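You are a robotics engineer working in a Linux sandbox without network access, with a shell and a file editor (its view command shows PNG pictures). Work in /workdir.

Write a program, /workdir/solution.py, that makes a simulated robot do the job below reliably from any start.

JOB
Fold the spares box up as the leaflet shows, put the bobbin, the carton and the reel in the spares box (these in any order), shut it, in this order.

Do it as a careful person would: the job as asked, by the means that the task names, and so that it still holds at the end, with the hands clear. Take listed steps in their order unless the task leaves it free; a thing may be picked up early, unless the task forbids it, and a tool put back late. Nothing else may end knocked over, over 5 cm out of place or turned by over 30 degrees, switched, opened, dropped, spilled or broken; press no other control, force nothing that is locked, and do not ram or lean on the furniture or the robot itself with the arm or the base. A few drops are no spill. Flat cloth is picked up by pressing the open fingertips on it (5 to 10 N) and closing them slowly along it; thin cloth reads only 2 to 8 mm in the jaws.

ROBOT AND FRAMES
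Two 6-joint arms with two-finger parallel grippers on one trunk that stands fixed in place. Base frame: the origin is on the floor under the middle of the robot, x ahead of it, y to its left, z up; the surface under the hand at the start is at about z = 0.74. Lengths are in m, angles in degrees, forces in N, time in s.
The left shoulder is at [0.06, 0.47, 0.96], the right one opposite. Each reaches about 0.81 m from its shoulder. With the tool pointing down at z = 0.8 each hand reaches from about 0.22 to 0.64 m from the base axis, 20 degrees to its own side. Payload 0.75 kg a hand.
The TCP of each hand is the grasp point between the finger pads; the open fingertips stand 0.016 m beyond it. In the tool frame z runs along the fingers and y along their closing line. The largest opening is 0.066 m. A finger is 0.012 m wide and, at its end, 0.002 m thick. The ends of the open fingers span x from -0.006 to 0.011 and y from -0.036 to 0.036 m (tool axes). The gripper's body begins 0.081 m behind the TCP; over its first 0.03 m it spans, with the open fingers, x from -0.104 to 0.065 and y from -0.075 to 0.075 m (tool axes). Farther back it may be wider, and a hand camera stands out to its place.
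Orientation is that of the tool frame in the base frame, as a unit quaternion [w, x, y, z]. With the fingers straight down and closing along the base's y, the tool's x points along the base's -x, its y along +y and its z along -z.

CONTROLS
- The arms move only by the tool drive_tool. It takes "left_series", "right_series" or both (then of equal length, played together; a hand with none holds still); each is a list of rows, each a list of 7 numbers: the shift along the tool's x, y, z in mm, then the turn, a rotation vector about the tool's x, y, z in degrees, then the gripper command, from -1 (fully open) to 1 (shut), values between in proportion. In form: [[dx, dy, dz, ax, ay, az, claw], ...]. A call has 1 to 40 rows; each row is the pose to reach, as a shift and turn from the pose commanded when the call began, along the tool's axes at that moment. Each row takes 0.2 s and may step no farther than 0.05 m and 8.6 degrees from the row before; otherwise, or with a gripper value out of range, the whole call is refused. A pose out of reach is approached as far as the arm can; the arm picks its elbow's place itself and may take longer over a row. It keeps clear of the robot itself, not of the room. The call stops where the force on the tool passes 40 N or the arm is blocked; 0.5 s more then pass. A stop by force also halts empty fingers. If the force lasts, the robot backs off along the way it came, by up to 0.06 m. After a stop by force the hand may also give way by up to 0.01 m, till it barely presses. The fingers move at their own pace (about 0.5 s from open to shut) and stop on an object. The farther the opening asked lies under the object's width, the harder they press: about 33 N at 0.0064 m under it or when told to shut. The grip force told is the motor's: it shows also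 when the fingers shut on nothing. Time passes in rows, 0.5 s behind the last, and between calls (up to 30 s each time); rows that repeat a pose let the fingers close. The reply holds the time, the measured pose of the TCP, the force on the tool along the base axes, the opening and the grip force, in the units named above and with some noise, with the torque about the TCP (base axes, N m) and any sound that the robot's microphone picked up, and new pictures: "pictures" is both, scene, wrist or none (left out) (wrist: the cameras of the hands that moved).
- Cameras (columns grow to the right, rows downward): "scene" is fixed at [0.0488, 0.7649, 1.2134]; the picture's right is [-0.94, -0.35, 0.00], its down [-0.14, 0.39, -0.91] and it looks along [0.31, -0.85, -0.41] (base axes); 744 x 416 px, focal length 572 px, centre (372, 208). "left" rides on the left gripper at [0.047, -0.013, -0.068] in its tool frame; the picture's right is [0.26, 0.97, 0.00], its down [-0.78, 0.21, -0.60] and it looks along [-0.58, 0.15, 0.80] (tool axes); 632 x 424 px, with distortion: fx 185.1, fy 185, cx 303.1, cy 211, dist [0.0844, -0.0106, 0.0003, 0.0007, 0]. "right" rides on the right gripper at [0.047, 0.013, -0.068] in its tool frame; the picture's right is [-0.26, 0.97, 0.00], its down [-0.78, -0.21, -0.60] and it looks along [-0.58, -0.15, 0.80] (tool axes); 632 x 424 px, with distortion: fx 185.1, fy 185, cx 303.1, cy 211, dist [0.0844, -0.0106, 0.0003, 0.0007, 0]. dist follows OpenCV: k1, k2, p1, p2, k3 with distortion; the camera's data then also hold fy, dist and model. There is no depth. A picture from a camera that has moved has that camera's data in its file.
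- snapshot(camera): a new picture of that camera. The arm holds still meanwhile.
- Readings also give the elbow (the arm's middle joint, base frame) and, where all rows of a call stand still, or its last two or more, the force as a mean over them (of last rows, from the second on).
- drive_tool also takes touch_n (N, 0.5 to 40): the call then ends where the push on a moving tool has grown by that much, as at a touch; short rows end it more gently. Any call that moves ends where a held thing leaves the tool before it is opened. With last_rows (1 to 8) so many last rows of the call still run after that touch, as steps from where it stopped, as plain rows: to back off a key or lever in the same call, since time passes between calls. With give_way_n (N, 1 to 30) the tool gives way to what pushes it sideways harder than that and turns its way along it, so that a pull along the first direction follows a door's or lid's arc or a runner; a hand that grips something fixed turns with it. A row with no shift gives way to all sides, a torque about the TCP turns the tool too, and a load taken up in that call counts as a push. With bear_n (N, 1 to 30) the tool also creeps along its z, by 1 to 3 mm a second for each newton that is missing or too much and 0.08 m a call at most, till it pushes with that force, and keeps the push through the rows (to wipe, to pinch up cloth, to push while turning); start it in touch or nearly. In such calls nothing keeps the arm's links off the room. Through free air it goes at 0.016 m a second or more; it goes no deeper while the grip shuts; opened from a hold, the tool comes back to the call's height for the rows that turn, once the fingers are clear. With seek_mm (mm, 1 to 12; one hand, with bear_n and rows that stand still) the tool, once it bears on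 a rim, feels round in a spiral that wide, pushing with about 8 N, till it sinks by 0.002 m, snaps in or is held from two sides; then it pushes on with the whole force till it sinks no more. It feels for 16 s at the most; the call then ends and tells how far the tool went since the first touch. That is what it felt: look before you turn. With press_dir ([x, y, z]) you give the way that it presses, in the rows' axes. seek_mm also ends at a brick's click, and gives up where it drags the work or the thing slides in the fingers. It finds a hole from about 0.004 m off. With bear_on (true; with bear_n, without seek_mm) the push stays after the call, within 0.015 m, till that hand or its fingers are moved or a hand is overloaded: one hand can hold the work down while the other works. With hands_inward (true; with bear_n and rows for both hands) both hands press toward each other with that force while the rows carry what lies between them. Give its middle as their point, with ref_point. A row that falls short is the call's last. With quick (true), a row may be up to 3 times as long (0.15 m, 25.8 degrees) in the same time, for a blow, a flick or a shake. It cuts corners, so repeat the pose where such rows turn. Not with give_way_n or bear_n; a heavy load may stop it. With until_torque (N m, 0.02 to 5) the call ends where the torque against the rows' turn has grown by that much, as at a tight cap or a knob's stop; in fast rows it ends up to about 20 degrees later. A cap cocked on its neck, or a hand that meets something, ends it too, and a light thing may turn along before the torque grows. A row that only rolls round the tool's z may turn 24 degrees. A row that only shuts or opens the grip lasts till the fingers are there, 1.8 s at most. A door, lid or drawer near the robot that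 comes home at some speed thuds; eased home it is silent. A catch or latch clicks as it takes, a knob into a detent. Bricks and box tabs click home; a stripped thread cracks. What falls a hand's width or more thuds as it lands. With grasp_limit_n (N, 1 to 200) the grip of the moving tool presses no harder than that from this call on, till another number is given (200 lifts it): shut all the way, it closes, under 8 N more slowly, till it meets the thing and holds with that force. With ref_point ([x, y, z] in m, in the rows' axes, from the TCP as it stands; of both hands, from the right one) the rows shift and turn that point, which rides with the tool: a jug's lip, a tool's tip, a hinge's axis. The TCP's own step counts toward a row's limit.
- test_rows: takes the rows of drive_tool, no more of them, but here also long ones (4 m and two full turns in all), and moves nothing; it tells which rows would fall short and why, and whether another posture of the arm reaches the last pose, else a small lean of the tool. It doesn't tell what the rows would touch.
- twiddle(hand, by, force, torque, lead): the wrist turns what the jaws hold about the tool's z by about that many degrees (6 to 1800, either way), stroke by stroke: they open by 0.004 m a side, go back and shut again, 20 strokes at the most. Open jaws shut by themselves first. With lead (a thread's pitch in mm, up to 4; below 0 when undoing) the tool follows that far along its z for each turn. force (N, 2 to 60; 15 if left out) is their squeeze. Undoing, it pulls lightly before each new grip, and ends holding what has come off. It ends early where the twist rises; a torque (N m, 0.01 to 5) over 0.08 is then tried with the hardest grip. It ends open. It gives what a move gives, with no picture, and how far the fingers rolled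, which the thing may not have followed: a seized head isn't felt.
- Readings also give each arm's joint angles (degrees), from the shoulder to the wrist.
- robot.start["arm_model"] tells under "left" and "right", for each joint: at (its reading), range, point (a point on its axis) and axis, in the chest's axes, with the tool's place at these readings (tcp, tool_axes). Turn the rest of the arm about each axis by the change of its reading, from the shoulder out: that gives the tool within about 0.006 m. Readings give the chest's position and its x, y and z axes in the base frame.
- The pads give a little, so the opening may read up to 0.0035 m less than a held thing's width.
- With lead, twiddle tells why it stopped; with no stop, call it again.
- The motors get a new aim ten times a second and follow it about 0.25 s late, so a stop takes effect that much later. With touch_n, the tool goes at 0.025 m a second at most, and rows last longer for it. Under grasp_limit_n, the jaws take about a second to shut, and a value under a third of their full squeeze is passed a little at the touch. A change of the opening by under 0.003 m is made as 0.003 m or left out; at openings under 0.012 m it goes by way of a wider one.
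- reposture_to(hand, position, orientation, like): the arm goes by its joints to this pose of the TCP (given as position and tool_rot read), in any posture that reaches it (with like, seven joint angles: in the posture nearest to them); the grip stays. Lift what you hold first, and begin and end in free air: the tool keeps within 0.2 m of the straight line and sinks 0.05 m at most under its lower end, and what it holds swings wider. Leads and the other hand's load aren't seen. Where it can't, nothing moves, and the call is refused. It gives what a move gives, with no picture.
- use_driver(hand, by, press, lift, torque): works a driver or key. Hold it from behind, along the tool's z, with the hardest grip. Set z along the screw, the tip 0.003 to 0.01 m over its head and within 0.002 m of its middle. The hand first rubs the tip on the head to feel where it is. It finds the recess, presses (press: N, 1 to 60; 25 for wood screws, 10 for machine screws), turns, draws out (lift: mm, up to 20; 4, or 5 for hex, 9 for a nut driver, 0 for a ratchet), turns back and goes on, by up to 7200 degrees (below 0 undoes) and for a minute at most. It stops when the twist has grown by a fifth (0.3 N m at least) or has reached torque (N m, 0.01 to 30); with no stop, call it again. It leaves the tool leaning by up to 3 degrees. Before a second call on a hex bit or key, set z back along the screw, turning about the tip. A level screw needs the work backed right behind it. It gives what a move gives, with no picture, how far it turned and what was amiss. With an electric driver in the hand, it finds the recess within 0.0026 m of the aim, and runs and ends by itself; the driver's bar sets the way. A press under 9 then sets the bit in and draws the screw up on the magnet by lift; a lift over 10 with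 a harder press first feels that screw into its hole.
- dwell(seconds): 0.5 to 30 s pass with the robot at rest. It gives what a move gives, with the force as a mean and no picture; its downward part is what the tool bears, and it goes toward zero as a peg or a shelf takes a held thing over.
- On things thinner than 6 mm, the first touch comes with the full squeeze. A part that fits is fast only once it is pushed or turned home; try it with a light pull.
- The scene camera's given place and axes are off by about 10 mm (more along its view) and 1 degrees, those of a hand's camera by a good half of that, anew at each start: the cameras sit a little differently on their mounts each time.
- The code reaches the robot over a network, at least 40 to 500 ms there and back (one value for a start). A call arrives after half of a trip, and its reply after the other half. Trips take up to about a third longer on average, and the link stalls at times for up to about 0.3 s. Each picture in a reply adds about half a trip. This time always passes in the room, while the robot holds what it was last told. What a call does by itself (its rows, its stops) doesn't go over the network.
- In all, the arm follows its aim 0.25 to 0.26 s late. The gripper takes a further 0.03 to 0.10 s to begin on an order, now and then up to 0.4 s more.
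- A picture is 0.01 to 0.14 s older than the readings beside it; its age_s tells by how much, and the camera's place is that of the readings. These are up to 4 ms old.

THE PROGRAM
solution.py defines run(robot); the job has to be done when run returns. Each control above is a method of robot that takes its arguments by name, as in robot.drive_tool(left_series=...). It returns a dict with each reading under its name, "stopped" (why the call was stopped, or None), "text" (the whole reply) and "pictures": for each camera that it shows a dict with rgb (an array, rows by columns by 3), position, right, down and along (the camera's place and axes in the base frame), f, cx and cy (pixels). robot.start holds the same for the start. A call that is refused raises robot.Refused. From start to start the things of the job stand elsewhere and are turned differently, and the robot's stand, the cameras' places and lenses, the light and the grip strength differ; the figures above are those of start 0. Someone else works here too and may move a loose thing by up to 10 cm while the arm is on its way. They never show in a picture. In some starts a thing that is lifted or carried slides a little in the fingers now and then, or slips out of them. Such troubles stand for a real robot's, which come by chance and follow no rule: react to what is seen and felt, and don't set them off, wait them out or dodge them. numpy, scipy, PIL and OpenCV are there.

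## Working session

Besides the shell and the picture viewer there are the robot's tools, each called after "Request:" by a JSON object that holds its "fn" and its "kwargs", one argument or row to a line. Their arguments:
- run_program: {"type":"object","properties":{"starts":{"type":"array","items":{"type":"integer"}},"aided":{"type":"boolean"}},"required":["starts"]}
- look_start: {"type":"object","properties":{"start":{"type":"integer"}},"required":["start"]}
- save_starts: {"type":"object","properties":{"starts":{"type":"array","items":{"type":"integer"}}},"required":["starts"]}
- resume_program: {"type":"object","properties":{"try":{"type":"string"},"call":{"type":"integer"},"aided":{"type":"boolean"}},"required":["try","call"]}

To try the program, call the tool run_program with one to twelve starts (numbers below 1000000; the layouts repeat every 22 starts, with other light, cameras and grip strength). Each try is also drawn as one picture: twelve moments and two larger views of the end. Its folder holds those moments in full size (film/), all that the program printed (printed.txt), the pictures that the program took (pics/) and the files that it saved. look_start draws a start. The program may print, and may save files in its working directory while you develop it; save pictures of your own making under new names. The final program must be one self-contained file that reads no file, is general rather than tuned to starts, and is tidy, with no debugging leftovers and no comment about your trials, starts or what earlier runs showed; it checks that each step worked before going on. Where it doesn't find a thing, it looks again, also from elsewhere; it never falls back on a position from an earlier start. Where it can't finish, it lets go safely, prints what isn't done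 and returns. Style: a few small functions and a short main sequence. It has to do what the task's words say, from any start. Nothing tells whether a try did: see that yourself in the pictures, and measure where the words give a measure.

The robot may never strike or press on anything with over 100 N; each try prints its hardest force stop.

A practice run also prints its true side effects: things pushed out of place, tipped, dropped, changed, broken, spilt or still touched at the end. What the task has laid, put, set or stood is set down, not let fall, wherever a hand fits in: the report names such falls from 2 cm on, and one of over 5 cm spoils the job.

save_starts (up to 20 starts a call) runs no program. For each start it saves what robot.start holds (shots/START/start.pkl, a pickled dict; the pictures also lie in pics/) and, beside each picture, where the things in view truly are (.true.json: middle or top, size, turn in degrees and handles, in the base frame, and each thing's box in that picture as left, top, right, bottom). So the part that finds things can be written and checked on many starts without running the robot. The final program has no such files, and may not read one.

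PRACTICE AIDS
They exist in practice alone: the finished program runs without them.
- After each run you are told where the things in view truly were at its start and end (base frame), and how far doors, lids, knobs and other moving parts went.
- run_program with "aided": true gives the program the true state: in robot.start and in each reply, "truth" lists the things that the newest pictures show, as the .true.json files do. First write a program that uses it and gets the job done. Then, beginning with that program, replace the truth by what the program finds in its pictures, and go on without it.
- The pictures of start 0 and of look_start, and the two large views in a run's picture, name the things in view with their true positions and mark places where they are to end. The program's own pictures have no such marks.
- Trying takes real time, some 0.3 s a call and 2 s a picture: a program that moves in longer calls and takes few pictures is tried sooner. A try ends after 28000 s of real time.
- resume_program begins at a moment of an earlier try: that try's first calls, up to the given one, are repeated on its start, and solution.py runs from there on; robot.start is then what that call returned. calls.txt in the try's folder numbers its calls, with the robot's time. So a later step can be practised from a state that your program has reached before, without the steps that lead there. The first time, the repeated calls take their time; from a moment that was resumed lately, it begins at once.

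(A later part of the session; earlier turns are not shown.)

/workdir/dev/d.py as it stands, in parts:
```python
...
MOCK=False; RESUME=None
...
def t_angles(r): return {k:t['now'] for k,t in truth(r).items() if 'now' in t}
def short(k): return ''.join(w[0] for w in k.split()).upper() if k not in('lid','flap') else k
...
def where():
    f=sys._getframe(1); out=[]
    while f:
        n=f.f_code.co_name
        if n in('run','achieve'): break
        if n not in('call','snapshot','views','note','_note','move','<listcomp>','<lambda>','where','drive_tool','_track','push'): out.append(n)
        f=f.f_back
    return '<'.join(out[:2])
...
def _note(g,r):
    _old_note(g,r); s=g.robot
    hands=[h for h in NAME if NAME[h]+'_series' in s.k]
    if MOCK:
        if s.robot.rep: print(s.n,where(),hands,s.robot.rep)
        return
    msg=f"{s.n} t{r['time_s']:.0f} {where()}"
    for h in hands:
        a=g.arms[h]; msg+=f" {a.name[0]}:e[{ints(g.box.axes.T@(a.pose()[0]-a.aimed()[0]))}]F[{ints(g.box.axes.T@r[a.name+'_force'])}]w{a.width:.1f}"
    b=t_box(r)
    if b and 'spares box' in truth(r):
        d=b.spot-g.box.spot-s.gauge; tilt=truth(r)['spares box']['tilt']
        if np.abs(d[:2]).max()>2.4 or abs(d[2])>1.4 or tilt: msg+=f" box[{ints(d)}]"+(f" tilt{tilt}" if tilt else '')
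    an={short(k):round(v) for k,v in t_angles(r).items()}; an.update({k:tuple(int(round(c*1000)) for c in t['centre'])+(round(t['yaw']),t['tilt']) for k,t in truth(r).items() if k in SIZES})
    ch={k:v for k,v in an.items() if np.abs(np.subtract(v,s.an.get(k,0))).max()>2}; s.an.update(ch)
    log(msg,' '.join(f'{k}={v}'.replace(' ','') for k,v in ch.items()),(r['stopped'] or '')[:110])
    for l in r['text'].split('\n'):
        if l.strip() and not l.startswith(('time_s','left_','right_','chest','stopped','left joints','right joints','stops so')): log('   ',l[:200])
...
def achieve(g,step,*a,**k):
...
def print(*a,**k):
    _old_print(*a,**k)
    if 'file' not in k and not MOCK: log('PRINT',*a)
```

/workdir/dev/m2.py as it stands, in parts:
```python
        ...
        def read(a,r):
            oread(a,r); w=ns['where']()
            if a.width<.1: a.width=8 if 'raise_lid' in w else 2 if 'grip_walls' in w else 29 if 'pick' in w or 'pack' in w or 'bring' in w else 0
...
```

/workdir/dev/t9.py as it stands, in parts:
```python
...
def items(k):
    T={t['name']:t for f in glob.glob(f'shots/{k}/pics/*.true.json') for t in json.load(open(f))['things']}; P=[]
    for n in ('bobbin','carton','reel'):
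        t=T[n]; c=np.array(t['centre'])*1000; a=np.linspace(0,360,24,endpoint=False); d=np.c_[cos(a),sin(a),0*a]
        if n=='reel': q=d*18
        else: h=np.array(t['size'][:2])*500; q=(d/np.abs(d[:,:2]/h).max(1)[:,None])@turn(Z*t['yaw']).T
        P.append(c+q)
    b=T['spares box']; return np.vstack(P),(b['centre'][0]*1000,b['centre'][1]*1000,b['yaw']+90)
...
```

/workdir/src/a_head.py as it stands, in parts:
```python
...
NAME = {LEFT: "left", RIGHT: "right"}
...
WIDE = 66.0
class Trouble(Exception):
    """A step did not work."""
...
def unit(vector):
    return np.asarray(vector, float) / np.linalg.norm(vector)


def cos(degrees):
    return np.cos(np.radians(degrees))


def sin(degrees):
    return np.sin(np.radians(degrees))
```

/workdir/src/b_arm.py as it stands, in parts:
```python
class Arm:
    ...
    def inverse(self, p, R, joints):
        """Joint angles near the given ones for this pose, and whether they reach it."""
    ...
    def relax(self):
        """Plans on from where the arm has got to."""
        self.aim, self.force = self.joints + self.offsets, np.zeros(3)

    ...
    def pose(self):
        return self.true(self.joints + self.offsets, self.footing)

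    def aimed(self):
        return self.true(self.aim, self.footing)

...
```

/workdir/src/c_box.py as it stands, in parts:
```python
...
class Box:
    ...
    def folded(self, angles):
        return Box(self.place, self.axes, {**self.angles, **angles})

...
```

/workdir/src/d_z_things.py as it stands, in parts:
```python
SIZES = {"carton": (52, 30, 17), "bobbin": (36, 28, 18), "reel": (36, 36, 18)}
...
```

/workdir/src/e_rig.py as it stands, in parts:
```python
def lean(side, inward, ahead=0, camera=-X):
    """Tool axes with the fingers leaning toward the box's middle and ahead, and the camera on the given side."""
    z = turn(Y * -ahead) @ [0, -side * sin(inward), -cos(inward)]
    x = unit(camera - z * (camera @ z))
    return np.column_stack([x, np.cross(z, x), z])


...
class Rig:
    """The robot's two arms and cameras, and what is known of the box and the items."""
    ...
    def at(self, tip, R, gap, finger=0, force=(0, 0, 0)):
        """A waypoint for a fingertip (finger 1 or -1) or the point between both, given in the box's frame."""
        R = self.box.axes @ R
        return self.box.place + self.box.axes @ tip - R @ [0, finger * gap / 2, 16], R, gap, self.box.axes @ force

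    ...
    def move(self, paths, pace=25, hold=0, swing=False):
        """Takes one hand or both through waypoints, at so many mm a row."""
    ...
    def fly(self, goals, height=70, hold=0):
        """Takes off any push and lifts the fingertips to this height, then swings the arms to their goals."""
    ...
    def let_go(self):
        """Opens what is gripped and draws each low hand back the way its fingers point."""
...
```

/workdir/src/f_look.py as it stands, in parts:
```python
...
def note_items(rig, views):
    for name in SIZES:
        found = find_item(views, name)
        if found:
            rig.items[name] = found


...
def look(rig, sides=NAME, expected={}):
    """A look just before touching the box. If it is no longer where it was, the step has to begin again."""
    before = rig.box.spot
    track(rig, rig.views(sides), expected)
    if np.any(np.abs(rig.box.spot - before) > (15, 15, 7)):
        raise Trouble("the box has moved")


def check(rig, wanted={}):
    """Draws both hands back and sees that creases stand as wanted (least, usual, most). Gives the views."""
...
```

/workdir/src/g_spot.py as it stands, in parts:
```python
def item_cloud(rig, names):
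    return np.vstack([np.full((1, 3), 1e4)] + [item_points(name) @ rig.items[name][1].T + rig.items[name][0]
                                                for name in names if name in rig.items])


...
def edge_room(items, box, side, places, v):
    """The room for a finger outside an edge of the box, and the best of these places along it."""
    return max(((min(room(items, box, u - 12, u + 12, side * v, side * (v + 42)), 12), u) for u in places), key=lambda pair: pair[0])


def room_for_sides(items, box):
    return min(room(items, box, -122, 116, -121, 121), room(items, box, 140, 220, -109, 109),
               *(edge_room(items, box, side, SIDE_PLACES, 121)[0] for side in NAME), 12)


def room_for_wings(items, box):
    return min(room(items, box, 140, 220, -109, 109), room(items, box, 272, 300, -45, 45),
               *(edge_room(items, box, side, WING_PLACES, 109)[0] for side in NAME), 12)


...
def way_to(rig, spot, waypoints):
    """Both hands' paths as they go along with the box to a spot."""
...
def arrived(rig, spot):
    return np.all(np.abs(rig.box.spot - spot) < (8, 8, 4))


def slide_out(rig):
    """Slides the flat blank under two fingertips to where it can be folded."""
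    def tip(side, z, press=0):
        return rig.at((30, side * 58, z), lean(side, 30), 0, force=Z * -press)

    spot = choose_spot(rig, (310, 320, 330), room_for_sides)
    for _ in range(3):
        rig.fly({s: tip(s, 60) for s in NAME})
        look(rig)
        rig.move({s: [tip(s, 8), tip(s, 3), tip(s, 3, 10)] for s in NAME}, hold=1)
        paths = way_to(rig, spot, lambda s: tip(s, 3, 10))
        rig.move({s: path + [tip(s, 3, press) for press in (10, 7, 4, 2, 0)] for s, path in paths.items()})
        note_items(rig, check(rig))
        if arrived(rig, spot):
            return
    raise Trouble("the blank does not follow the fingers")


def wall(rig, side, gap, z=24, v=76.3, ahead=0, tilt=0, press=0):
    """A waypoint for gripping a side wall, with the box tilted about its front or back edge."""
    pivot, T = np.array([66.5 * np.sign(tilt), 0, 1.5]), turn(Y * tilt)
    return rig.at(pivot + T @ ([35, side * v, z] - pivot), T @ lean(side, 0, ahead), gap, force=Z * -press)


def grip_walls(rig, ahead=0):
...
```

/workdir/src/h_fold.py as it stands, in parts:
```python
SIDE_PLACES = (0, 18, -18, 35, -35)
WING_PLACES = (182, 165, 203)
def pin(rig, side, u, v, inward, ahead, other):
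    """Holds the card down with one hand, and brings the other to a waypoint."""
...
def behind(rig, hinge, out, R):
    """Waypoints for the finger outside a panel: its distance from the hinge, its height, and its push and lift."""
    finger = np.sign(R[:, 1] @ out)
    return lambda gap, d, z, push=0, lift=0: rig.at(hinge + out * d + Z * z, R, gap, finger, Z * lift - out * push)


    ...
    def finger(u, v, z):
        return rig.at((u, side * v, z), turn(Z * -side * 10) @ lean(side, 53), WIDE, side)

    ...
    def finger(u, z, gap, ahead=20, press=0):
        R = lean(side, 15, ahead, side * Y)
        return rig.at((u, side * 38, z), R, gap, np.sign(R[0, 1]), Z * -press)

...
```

```bash
cd /workdir && grep -E "lift_edge|==|PRINT" runs/039_start20/log.txt | cut -c1-170 | head -60
```

```text
== survey (resume at 0) spot 330 0 0
== slide_out (resume at 18) spot 361 26 -10
== fold_side 1 (resume at 36) spot 315 26 -3
42 t57 lift_edge<fold_side l:e[3 5 1]F[1 -1 0]w65.6  stopped in row 8 (left hand): the force on the tool passed its limit at 40 N (the readings are from after the 
PRINT Went wrong: fold_side 1: stopped in row 8 (left hand): the force on the tool passed its limit at 40 N (the readings are from after the stop); the commanded pose is 
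54 t72 lift_edge<fold_side l:e[0 7 1]F[2 -2 0]w65.9  stopped in row 8 (left hand): the force on the tool passed its limit at 40 N (the readings are from after the 
PRINT Went wrong: fold_side 1: stopped in row 8 (left hand): the force on the tool passed its limit at 40 N (the readings are from after the stop); the commanded pose is 
66 t86 lift_edge<fold_side l:e[1 -1 1]F[-4 12 6]w65.9  
67 t88 lift_edge<fold_side l:e[-1 0 -1]F[4 -4 -4]w65.9 LS=6 
68 t90 lift_edge<fold_side l:e[-1 2 0]F[0 6 -5]w65.9 LS=57 
== fold_side -1 (resume at 75) spot 316 28 -3
81 t121 lift_edge<fold_side r:e[-1 1 0]F[-3 -14 6]w65.9  
82 t123 lift_edge<fold_side r:e[0 -2 1]F[3 4 -4]w65.9 RS=6 
83 t125 lift_edge<fold_side r:e[-1 5 6]F[0 -1 -3]w65.9  
PRINT Went wrong: fold_side -1: the right side stands at 6 degrees
99 t158 lift_edge<fold_side r:e[-4 4 2]F[-2 -6 2]w65.9 RS=10 
100 t160 lift_edge<fold_side r:e[-2 0 2]F[3 4 -4]w65.9 RS=16 
101 t162 lift_edge<fold_side r:e[-1 4 3]F[-2 -5 -5]w65.9 RS=68 
== fold_ears 1 (resume at 108) spot 317 28 -3
== fold_ears -1 (resume at 128) spot 319 33 -4
== move_box (255, 265, 275) (resume at 148) spot 320 31 -4
== fold_flap (resume at 157) spot 256 -26 0
163 t307 lift_edge<fold_flap r:e[0 -1 4]F[6 -5 6]w45.6  
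164 t309 lift_edge<fold_flap r:e[1 0 1]F[-9 -5 1]w44.8 flap=6 
165 t311 lift_edge<fold_flap r:e[3 1 6]F[13 3 0]w45.6 flap=61 
== fold_wing 1 (resume at 171) spot 258 -29 0
177 t328 lift_edge<fold_wing l:e[2 -1 2]F[-4 17 10]w65.9  
178 t330 lift_edge<fold_wing l:e[-2 1 -5]F[6 -4 -5]w65.9  
179 t332 lift_edge<fold_wing l:e[-7 -5 1]F[-3 2 -1]w65.9  
PRINT Went wrong: fold_wing 1: the left wing stands at 6 degrees
195 t355 lift_edge<fold_wing l:e[1 -1 2]F[-7 16 10]w65.9  
196 t357 lift_edge<fold_wing l:e[-3 0 -4]F[5 -4 -4]w65.6  
197 t359 lift_edge<fold_wing l:e[-5 -5 1]F[-3 3 -2]w65.6  
PRINT Went wrong: fold_wing 1: the left wing stands at 6 degrees
213 t382 lift_edge<fold_wing l:e[1 0 2]F[-6 16 11]w65.9  
214 t384 lift_edge<fold_wing l:e[-1 1 -4]F[5 -5 -4]w65.6  
215 t386 lift_edge<fold_wing l:e[-3 -4 2]F[-2 2 -1]w65.6  
PRINT Went wrong: fold_wing 1: the left wing stands at 1 degrees
231 t409 lift_edge<fold_wing l:e[1 0 2]F[-8 17 9]w65.9  
232 t411 lift_edge<fold_wing l:e[-2 2 -5]F[6 -4 -4]w65.9  
233 t413 lift_edge<fold_wing l:e[4 16 -13]F[-5 20 -1]w66.2 box[2 4 -2] LW=16 
PRINT Went wrong: fold_wing 1: the left wing stands at 82 degrees
PRINT Not done: fold_wing 1: the left wing stands at 82 degrees
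```

```bash
cd /workdir && grep -lE "L28 f12" runs/*/*.txt; for f in $(grep -lE "L28 f12" runs/*/printed.txt runs/*/log.txt 2>/dev/null); do echo $f; grep -E " L[0-9]+ f" $f | grep -vE " (down|back) " | cut -c1-110; done | head -90
```

```text
runs/028_start20/printed.txt
runs/028_start20/printed.txt
3 L5 f7 in r e=[-2  1  0] F=[ -3 -13   3] w=66  
6 L5 f12 in r e=[-2  2 -1] F=[ -5 -19   4] w=66  
9 L5 f18 in r e=[-1  2 -1] F=[ -3 -21   5] w=66  
12 L16 f7 in r e=[-1  1  0] F=[ -3 -11   5] w=66  
15 L16 f12 in r e=[0 1 0] F=[  0 -11   3] w=66  
18 L16 f18 in r e=[-1  2  0] F=[ -4 -21   3] w=66  
21 L16 f7 in r e=[-1  2  2] F=[ -5 -13   6] w=47  
24 L16 f12 in r e=[0 2 2] F=[ -3 -15   4] w=48  
27 L16 f18 in r e=[-1  3  2] F=[ -1 -17   3] w=48  
30 L28 f7 in r e=[-1  1  0] F=[ -4 -16   7] w=66  
33 L28 f12 in r e=[-2  1  0] F=[ -4 -17   4] w=66  
36 L28 f18 in r e=[-2  1  0] F=[ -3 -22   7] w=66  
39 L42 f7 in r e=[0 0 0] F=[ -3 -12   5] w=66  
42 L42 f12 in r e=[0 0 0] F=[ -6 -21  12] w=66  
45 L42 f18 in r e=[0 0 0] F=[ -3 -24   7] w=66  
48 L54 f7 in r e=[ 3  0 -1] F=[ -4 -22  18] w=66  
51 L54 f12 in r e=[0 0 0] F=[ 1  3 -1] w=66  stopped in row 6 (right hand): the force on the tool passed its l
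54 L54 f18 in r e=[0 0 0] F=[-2 -3  4] w=65  stopped in row 6 (right hand): the force on the tool passed its l
```

```bash
cd /workdir && cut -c1-100 runs/028_start20/printed.txt | grep -v " down " | head -60; cat dev/e12.py dev/e13.py | head -40; grep -l "L5 \|L{" dev/*.py
```

```text
1 fly l e=[1 0 0] F=[ 2 -2  3] w=0 r e=[ 1  0 -1] F=[0 2 2] w=66  
2 hold l e=[-1  0  0] F=[-4  6 28] w=0  
3 L5 f7 in r e=[-2  1  0] F=[ -3 -13   3] w=66  
4     rise r e=[-2  2 -2] F=[-1 -7 -6] w=66 RS=6 
        angle 5.6 tip z 4.1
5  r e=[-2  1  1] F=[ 3  8 -3] w=66 RS=1 
6 L5 f12 in r e=[-2  2 -1] F=[ -5 -19   4] w=66  
7     rise r e=[-2  2 -7] F=[ 1 -9 -6] w=66  
        angle 1.0 tip z -0.7
8  r e=[ 1 -1 -3] F=[ 2  7 -3] w=66  
9 L5 f18 in r e=[-1  2 -1] F=[ -3 -21   5] w=66  
10     rise r e=[-1  2 -6] F=[ -1 -18  -6] w=66  
        angle 1.6 tip z 0.1
11  r e=[ 1  1 -3] F=[ 2  6 -4] w=66  
12 L16 f7 in r e=[-1  1  0] F=[ -3 -11   5] w=66  
13     rise r e=[-1  1 -3] F=[-1 -8 -6] w=66 RS=4 
        angle 4.1 tip z 2.7
14  r e=[ 1  2 -2] F=[ 3  6 -4] w=66 RS=1 
15 L16 f12 in r e=[0 1 0] F=[  0 -11   3] w=66  
16     rise r e=[ 0  2 -3] F=[  1 -11  -5] w=66 RS=5 
        angle 5.0 tip z 3.3
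17  r e=[ 0  0 -1] F=[ 2  5 -3] w=66 RS=1 
18 L16 f18 in r e=[-1  2  0] F=[ -4 -21   3] w=66  
19     rise r e=[-1  2 -4] F=[  0 -14  -6] w=66 RS=3 
        angle 3.3 tip z 1.9
20  r e=[ 0  0 -2] F=[ 2  6 -4] w=66 RS=0 
21 L16 f7 in r e=[-1  2  2] F=[ -5 -13   6] w=47  
22     rise r e=[-1  2 -2] F=[ 1 -6 -6] w=48 RS=4 
        angle 4.0 tip z 4.5
23  r e=[-2  0 -2] F=[ 2  5 -2] w=46 RS=1 
24 L16 f12 in r e=[0 2 2] F=[ -3 -15   4] w=48  
25     rise r e=[ 0  3 -2] F=[  0 -13  -6] w=48 RS=4 
        angle 4.0 tip z 4.4
26  r e=[-1  1  0] F=[ 1  6 -4] w=46 RS=1 
27 L16 f18 in r e=[-1  3  2] F=[ -1 -17   3] w=48  
28     rise r e=[-1  3 -3] F=[  1 -13  -5] w=49  
        angle 1.9 tip z 3.3
29  r e=[-1  1  0] F=[ 3  6 -3] w=46  
30 L28 f7 in r e=[-1  1  0] F=[ -4 -16   7] w=66  
31     rise r e=[ 0  1 -3] F=[  1 -10  -5] w=66 RS=4 
        angle 4.4 tip z 3.5
32  r e=[-3  1  0] F=[ 3  5 -4] w=66 RS=1 
33 L28 f12 in r e=[-2  1  0] F=[ -4 -17   4] w=66  
34     rise r e=[-1  1 -2] F=[ 0 -9 -7] w=66 RS=6 
        angle 6.1 tip z 4.3
35  r e=[-1  0  1] F=[ 3  5 -3] w=66 RS=0 
36 L28 f18 in r e=[-2  1  0] F=[ -3 -22   7] w=66  
37     rise r e=[-2  1 -4] F=[  4 -16  -6] w=66 RS=2 
        angle 2.5 tip z 2.1
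38  r e=[-3  0  0] F=[ 3  4 -4] w=66 RS=0 
39 L42 f7 in r e=[0 0 0] F=[ -3 -12   5] w=66  
40     rise r e=[ 0  0 -3] F=[  2 -10  -5] w=66 RS=3 
        angle 3.3 tip z 3.6
41  r e=[0 0 2] F=[ 2  5 -4] w=66 RS=0 
42 L42 f12 in r e=[0 0 0] F=[ -6 -21  12] w=66  
43     rise r e=[0 0 0] F=[  1 -10  -6] w=66 RS=6 
        angle 6.0 tip z 6.2
44  r e=[ 1 -2  1] F=[ 2  5 -4] w=66 RS=0 
45 L42 f18 in r e=[0 0 0] F=[ -3 -24   7] w=66  
46     rise r e=[ 0  0 -3] F=[  0 -19  -4] w=66 RS=5 
RESUME=''
def run(robot):
    g=Rig(robot); s=RIGHT
    hold(g,-s,0,25,other=g.at((0,s*129,60),lean(s,30),WIDE,s),press=24)
    for L,A,gap in ((5,0,66),(16,0,66),(16,10,46),(28,0,66),(42,0,66),(54,0,66)):
        W=panel(g,s,(0,s*76.3,0),s*Y,lean(s,L,A)); r=45
        for f in (7,12,18):
            g.locate()
            g.move({s:[W(r+8,9,0,0,gap),W(r+8,0,0,0,gap),W(r+8,0,0,-6,gap),W(r,0,-4,-6,gap),W(r,0,-f,-3,gap)]},tag=f'L{L} f{f} in')
            g.move({s:[W(r,6,-f,2,gap)]},tag='    rise')
            print('        angle',angles(g.r)['right side'],'tip z',round((g.arms[s].pose()[0]+g.arms[s].pose()[1]@[0,np.sign(g.arms[s].pose()[1][1,1])*s*gap/2,16])[2]-BENCH,1))
            g.move({s:[W(r+8,9,0,0,gap)]},tag='')
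RESUME='029_start20'
def hk(g,s,a,b,gap=WIDE,F=(0,0,0),back=0,deep=33,up=0):
    t=a+b; R=lean(s,33,0,s*Y)
    E=np.array([66.6+45.4*cos(a)+123*cos(t),0,1.5+45.4*sin(a)+123*sin(t)])
    k=max(t,90); tip=E-deep*np.array([cos(k),0,sin(k)])+2*np.array([sin(k),0,-cos(k)])
    return g.at(tip+X*back+Z*up,R,gap,int(np.sign(R[0,1])),F)
def run(robot):
    g=Rig(robot); s=RIGHT
    R=lean(-s,20,12)
    fly(g,{-s:g.at((-64,-s*45,80),R,0)})
    g.move({-s:[g.at((-64,-s*45,52),R,0),g.at((-64,-s*45,48),R,0,force=(0,0,-14))]},hold=1,tag='pin')
    fly(g,{s:hk(g,s,4,24,back=10,up=90)},z=120)
    g.move({s:[hk(g,s,4,24,back=10,deep=25),hk(g,s,8,24,deep=25),hk(g,s,15,27,deep=30)]},pace=15,tag='hook')
    for ab in ((25,30),(35,37),(45,45),(55,52),(65,58),(73,64)):
        g.move({s:[hk(g,s,*ab)]},pace=12,tag='hook')
    for ab in ((80,68),(85,72),(88,78),(90,84)):
        g.move({s:[hk(g,s,*ab,gap=24)]},pace=8,tag='shut',pictures='scene')
    g.move({s:[hk(g,s,90,90,24),hk(g,s,90,90,24,(0,0,-12))]},pace=8,tag='press',hold=4,pictures='both')
    g.move({s:[hk(g,s,90,90,24,(-5,0,-12),back=-3)]},pace=8,tag='drag',hold=4,pictures='both')
    for up in (0,10,25,90): g.move({s:[hk(g,s,90,90,24,up=up)]},pace=10,tag='off',pictures='scene')
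    g.wait(3)
dev/e12.py
```

```bash
cd /workdir && for k in 0 9 12 20; do echo == $k; grep -E " fly<" runs/039_start$k/log.txt | grep -oE "[lr]:e\[[^]]*\]" | tr -d 'e[]' | tr ':' ' ' | awk '{for(i=2;i<5;i++){s[$1,i]+=$i*$i; m[$1,i]+=$i; if($i*$i>x[$1,i])x[$1,i]=$i*$i}; n[$1]++} END{for(h in n){printf "%s n=%d",h,n[h]; for(i=2;i<5;i++) printf "  mean %.1f rms %.1f max %.0f",m[h,i]/n[h],sqrt(s[h,i]/n[h]),sqrt(x[h,i]); print ""}}'; done; grep -E "slide_out|see" runs/039_start9/log.txt | head -24 | cut -c1-150
```

```text
== 0
l n=45  mean 0.6 rms 1.4 max 3  mean 0.4 rms 0.8 max 2  mean 0.1 rms 1.2 max 2
r n=45  mean 1.6 rms 2.1 max 4  mean 0.0 rms 0.8 max 2  mean 2.2 rms 2.4 max 4
== 9
l n=26  mean 0.6 rms 1.0 max 2  mean -0.0 rms 1.3 max 3  mean -0.2 rms 2.6 max 5
r n=26  mean 0.5 rms 1.1 max 3  mean -0.3 rms 1.0 max 2  mean 0.5 rms 1.4 max 4
== 12
l n=77  mean -0.3 rms 1.2 max 4  mean 1.8 rms 2.3 max 4  mean -1.4 rms 2.7 max 9
r n=77  mean -0.5 rms 1.5 max 4  mean -0.4 rms 1.2 max 3  mean -1.1 rms 3.3 max 9
== 20
l n=54  mean -0.1 rms 1.6 max 4  mean 0.9 rms 1.8 max 5  mean -1.2 rms 2.7 max 9
r n=54  mean -0.1 rms 1.5 max 4  mean -0.1 rms 1.7 max 4  mean 0.7 rms 1.9 max 5
== slide_out (resume at 18) spot 323 -62 -15
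19 t31 fly<slide_out l:e[2 -2 3]F[-5 4 2]w0.0 r:e[1 0 0]F[3 2 3]w0.0  
  see [164] d[0 0 0] err[-0.1  0.3  0.2] 
22 t34 slide_out l:e[-1 -1 -1]F[-7 6 13]w0.0 r:e[0 -1 0]F[-3 -9 17]w0.0  
23 t36 slide_out l:e[3 2 0]F[1 1 -2]w0.0 r:e[4 0 1]F[-2 -6 5]w0.0 box[9 0 -3]  
  see [272] d[8 0 -3] err[-0.7  0.1  0. ] 
  see [225] d[0 0 0] err[-0.6  0.4 -0. ] 
  see [132] d[0 1 0] err[-1.1  0.3 -0.2] 
  see [237] d[1 0 0] err[-0.6  0.6 -0.1] LS:5/5
  see [231] d[0 0 0] err[-0.6  0.6 -0.1] 
  see [215] d[0 0 0] err[-0.9  1.  -0.2] 
  see [126] d[0 1 0] err[-0.5  0.8  0.1] 
  see [224] d[0 -1 0] err[-0.5  0.1 -0. ] LS:80/79
  see [184] d[1 1 0] err[ 0.2  0.8 -0.1] 
  see [112] d[0 0 0] err[ 0.   0.8 -0.1] 
  see [199] d[-1 0 0] err[-0.6  0.1 -0.1] 
  see [223] d[0 0 0] err[-0.7  0.4 -0.2] 
  see [119] d[1 0 0] err[ 0.1  0.9 -0.2] 
  see [242] d[-1 0 0] err[-0.9 -0.1 -0.2] 
  see [201] d[0 1 0] err[-1.1  0.5 -0.2] 
  see [119] d[0 0 0] err[-0.8  0.8 -0. ] 
  see [216] d[0 0 0] err[-0.9  0.1 -0.2] 
  see [195] d[0 1 0] err[-0.7  0.7 -0.2] 
  see [125] d[0 0 0] err[-1.   0.7 -0.3] 
```

```bash
cd /workdir && python3 - <<'P'
import re
s=open('dev/d.py').read()
s=s.replace("""    msg=f"{s.n} t{r['time_s']:.0f} {where()}"
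""","""    msg=f"{s.n} t{r['time_s']:.0f} {where()}"
    for h in hands:
        a=g.arms[h]; s.servo.append(dict(n=s.n,side=h,tag=where(),aim=a.aim-a.offsets,cmd=a.inverse(*a.command,a.joints)[0],q=a.joints,heading=a.heading,force=a.force,rows=s.k[NAME[h]+'_series'][-3:]))
    pickle.dump(s.servo,open('servo.pkl','wb'))
""").replace("s.k={}\n","s.k={}; s.servo=[]\n")
open('dev/d.py','w').write(s)
s=open('src/g_spot.py').read()
old=s[s.index('def slide_out'):s.index('def wall(')]
new='''def slide_out(rig):
    """Slides the flat blank under two fingertips to where it can be folded."""
    def tip(side, z, press=0):
        return rig.at((30, side * 58, z), lean(side, 30), 0, force=Z * -press)

    spot = choose_spot(rig, (310, 320, 330), room_for_sides)
    for _ in range(4):
        rig.fly({s: tip(s, 60) for s in NAME})
        look(rig)
        rig.move({s: [tip(s, 8), tip(s, 3), tip(s, 3, 10)] for s in NAME}, hold=1)
        paths = way_to(rig, spot, lambda s: tip(s, 3, 10))
        for side, path in paths.items():
            drag = 7 * unit(path[-1][0] - rig.arms[side].aimed()[0])
            paths[side] = [(p, R, gap, force + drag) for p, R, gap, force in path]
        rig.move(paths, hold=1)
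        for arm in rig.arms.values():
            arm.relax()
        note_items(rig, check(rig))
        if arrived(rig, spot):
            return
    raise Trouble("the blank does not follow the fingers")


'''
open('src/g_spot.py','w').write(s.replace(old,new))
P
cat > dev/x1.py <<'P'
_cs=choose_spot
def choose_spot(rig,xs,need=None): return _cs(rig,(285,295),lambda i,b:min(room_for_sides(i,b),room_for_wings(i,b)))
def tr(rig,name): return 50 if MOCK else t_angles(rig.robot.r).get(name,-99)
def trial(rig,side,name,hinge,out,r,gap,mk,pinat,L,push):
    under=behind(rig,hinge,out,mk(42)); finger=behind(rig,hinge,out,mk(L))
    pin(rig,-side,*pinat,finger(gap,r+8,70)); arm=rig.arms[side]
    res=[]
    for k in range(3):
        rig.move({side:[finger(gap,r+6,12)]},hold=1)
        miss=(arm.pose()[0]-arm.aimed()[0])@(rig.box.axes@out); R=r-miss
        rig.move({side:[finger(gap,R+4.5,4),finger(gap,R+4.5,0),finger(gap,R+4.5,0,0,-5)]})
        rig.move({side:[finger(gap,R,0,push,-3)]})
        rig.move({side:[finger(gap,R-r+r*cos(a),.85*r*sin(a),push*k,2*k) for a,k in ((15,1.15),(30,1),(45,.6))]})
        top=tr(rig,name)
        rig.move({side:[finger(gap,r+10,.8*r),under(gap,r+8,12)]})
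        res.append((round(top),round(tr(rig,name))))
        if res[-1][1]>4: break
    rig.move({side:[under(gap,R+4,4),under(gap,R+4,1.3),under(gap,R-3,1.3,2)]})
    rig.move({side:[under(gap,r*cos(a),.78*r*sin(a),5,2) for a in (20,35,50,65)]})
    print(short(name),L,push,res,round(tr(rig,name)))
    check(rig,{name:(-10,30,100)})
def run(robot):
    rig=Rig(robot)
    achieve(rig,survey); achieve(rig,slide_out)
    k=int(rig.box.place[0]*1000)%3; Ls=[16,28,42]*3
    for n in range(5):
        L,push=Ls[k+n],12
        try:
            if n<2:
                side=(1,-1)[n]; u=edge_room(item_cloud(rig,SIZES),rig.box,side,SIDE_PLACES,121)[1]
                trial(rig,side,NAME[side]+' side',np.array([u,side*76.3,0]),side*Y,45,WIDE,lambda L:lean(side,L),(u/2,25,34,0),L,push)
            elif n==2:
                side=rig.near
                trial(rig,side,'flap',np.array([235,side*22,0]),X,36.7,46,lambda L:lean(side,35,-7,side*Y),(155,-18,36,18),L,push)
            else:
                side=(1,-1)[n-3]; u=edge_room(item_cloud(rig,SIZES),rig.box,side,WING_PLACES,109)[1]
                trial(rig,side,NAME[side]+' wing',np.array([u,side*72,0]),side*Y,37,WIDE,lambda L:lean(side,L),(u,14,30,10),L,push)
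        except Trouble as why:
            print(n,L,'trouble',str(why)[:60]); rig.let_go(); check(rig)
P
./b dev/d.py dev/x1.py && python3 dev/m2.py "[0,12,9]"
```

```text
== 0 [295.  66. -30.]
9 slide_out [1, -1]  dq=18 q5=9
18 trial [1]  dq=26
LS 16 12 [(50, 50)] 50
29 trial [-1]  dq=31
RS 28 12 [(50, 50)] 50
34 fly<pin [1, -1]  reach=586
36 trial [1]  reach=585
2 42 trouble a path is out of the left arm's reach
37 let_go [1]  reach=585
LW 16 12 [(50, 50)] 50
RW 28 12 [(50, 50)] 50
time 119 ['285 25 0']
== 12 [367. 123.   6.]
18 trial [1]  dq=26
LS 16 12 [(50, 50)] 50
29 trial [-1]  dq=31
RS 28 12 [(50, 50)] 50
34 fly<pin [1, -1]  reach=586
36 trial [1]  reach=585
2 42 trouble a path is out of the left arm's reach
37 let_go [1]  reach=584
LW 16 12 [(50, 50)] 50
RW 28 12 [(50, 50)] 50
time 118 ['285 25 0']
== 9 [320. -61. -15.]
18 trial [1]  dq=30
LS 28 12 [(50, 50)] 50
RS 42 12 [(50, 50)] 50
flap 16 12 [(50, 50)] 50
LW 28 12 [(50, 50)] 50
RW 42 12 [(50, 50)] 50
time 121 ['295 -65 0']
```

```bash
cd /workdir && sed -i 's/(285,295)/(262,270)/' dev/x1.py && ./b dev/d.py dev/x1.py && python3 dev/m2.py "[0,12,9,20,5,7]" | grep -v "50, 50"
```

```text
== 0 [295.  66. -30.]
9 slide_out [1, -1]  dq=22 q5=7
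18 trial [1]  dq=35
51 trial [1]  dq=16
time 123 ['262 -25 0']
== 12 [367. 123.   6.]
18 trial [1]  dq=28
29 trial [-1]  dq=34
time 124 ['270 25 0']
== 9 [320. -61. -15.]
18 trial [1]  dq=28
time 121 ['262 -35 -5']
== 20 [359.  26. -11.]
18 trial [1]  dq=27
34 fly<pin [1, -1]  reach=590
2 16 trouble a path is out of the left arm's reach
36 let_go [1]  reach=590
time 115 ['262 25 -5']
== 5 [301.  76. -20.]
18 trial [1]  dq=34
time 122 ['262 25 0']
== 7 [332.  46. -31.]
8 slide_out [1, -1]  q5=9
9 slide_out [1, -1]  q5=9
18 trial [1]  dq=34
time 123 ['262 25 0']
```

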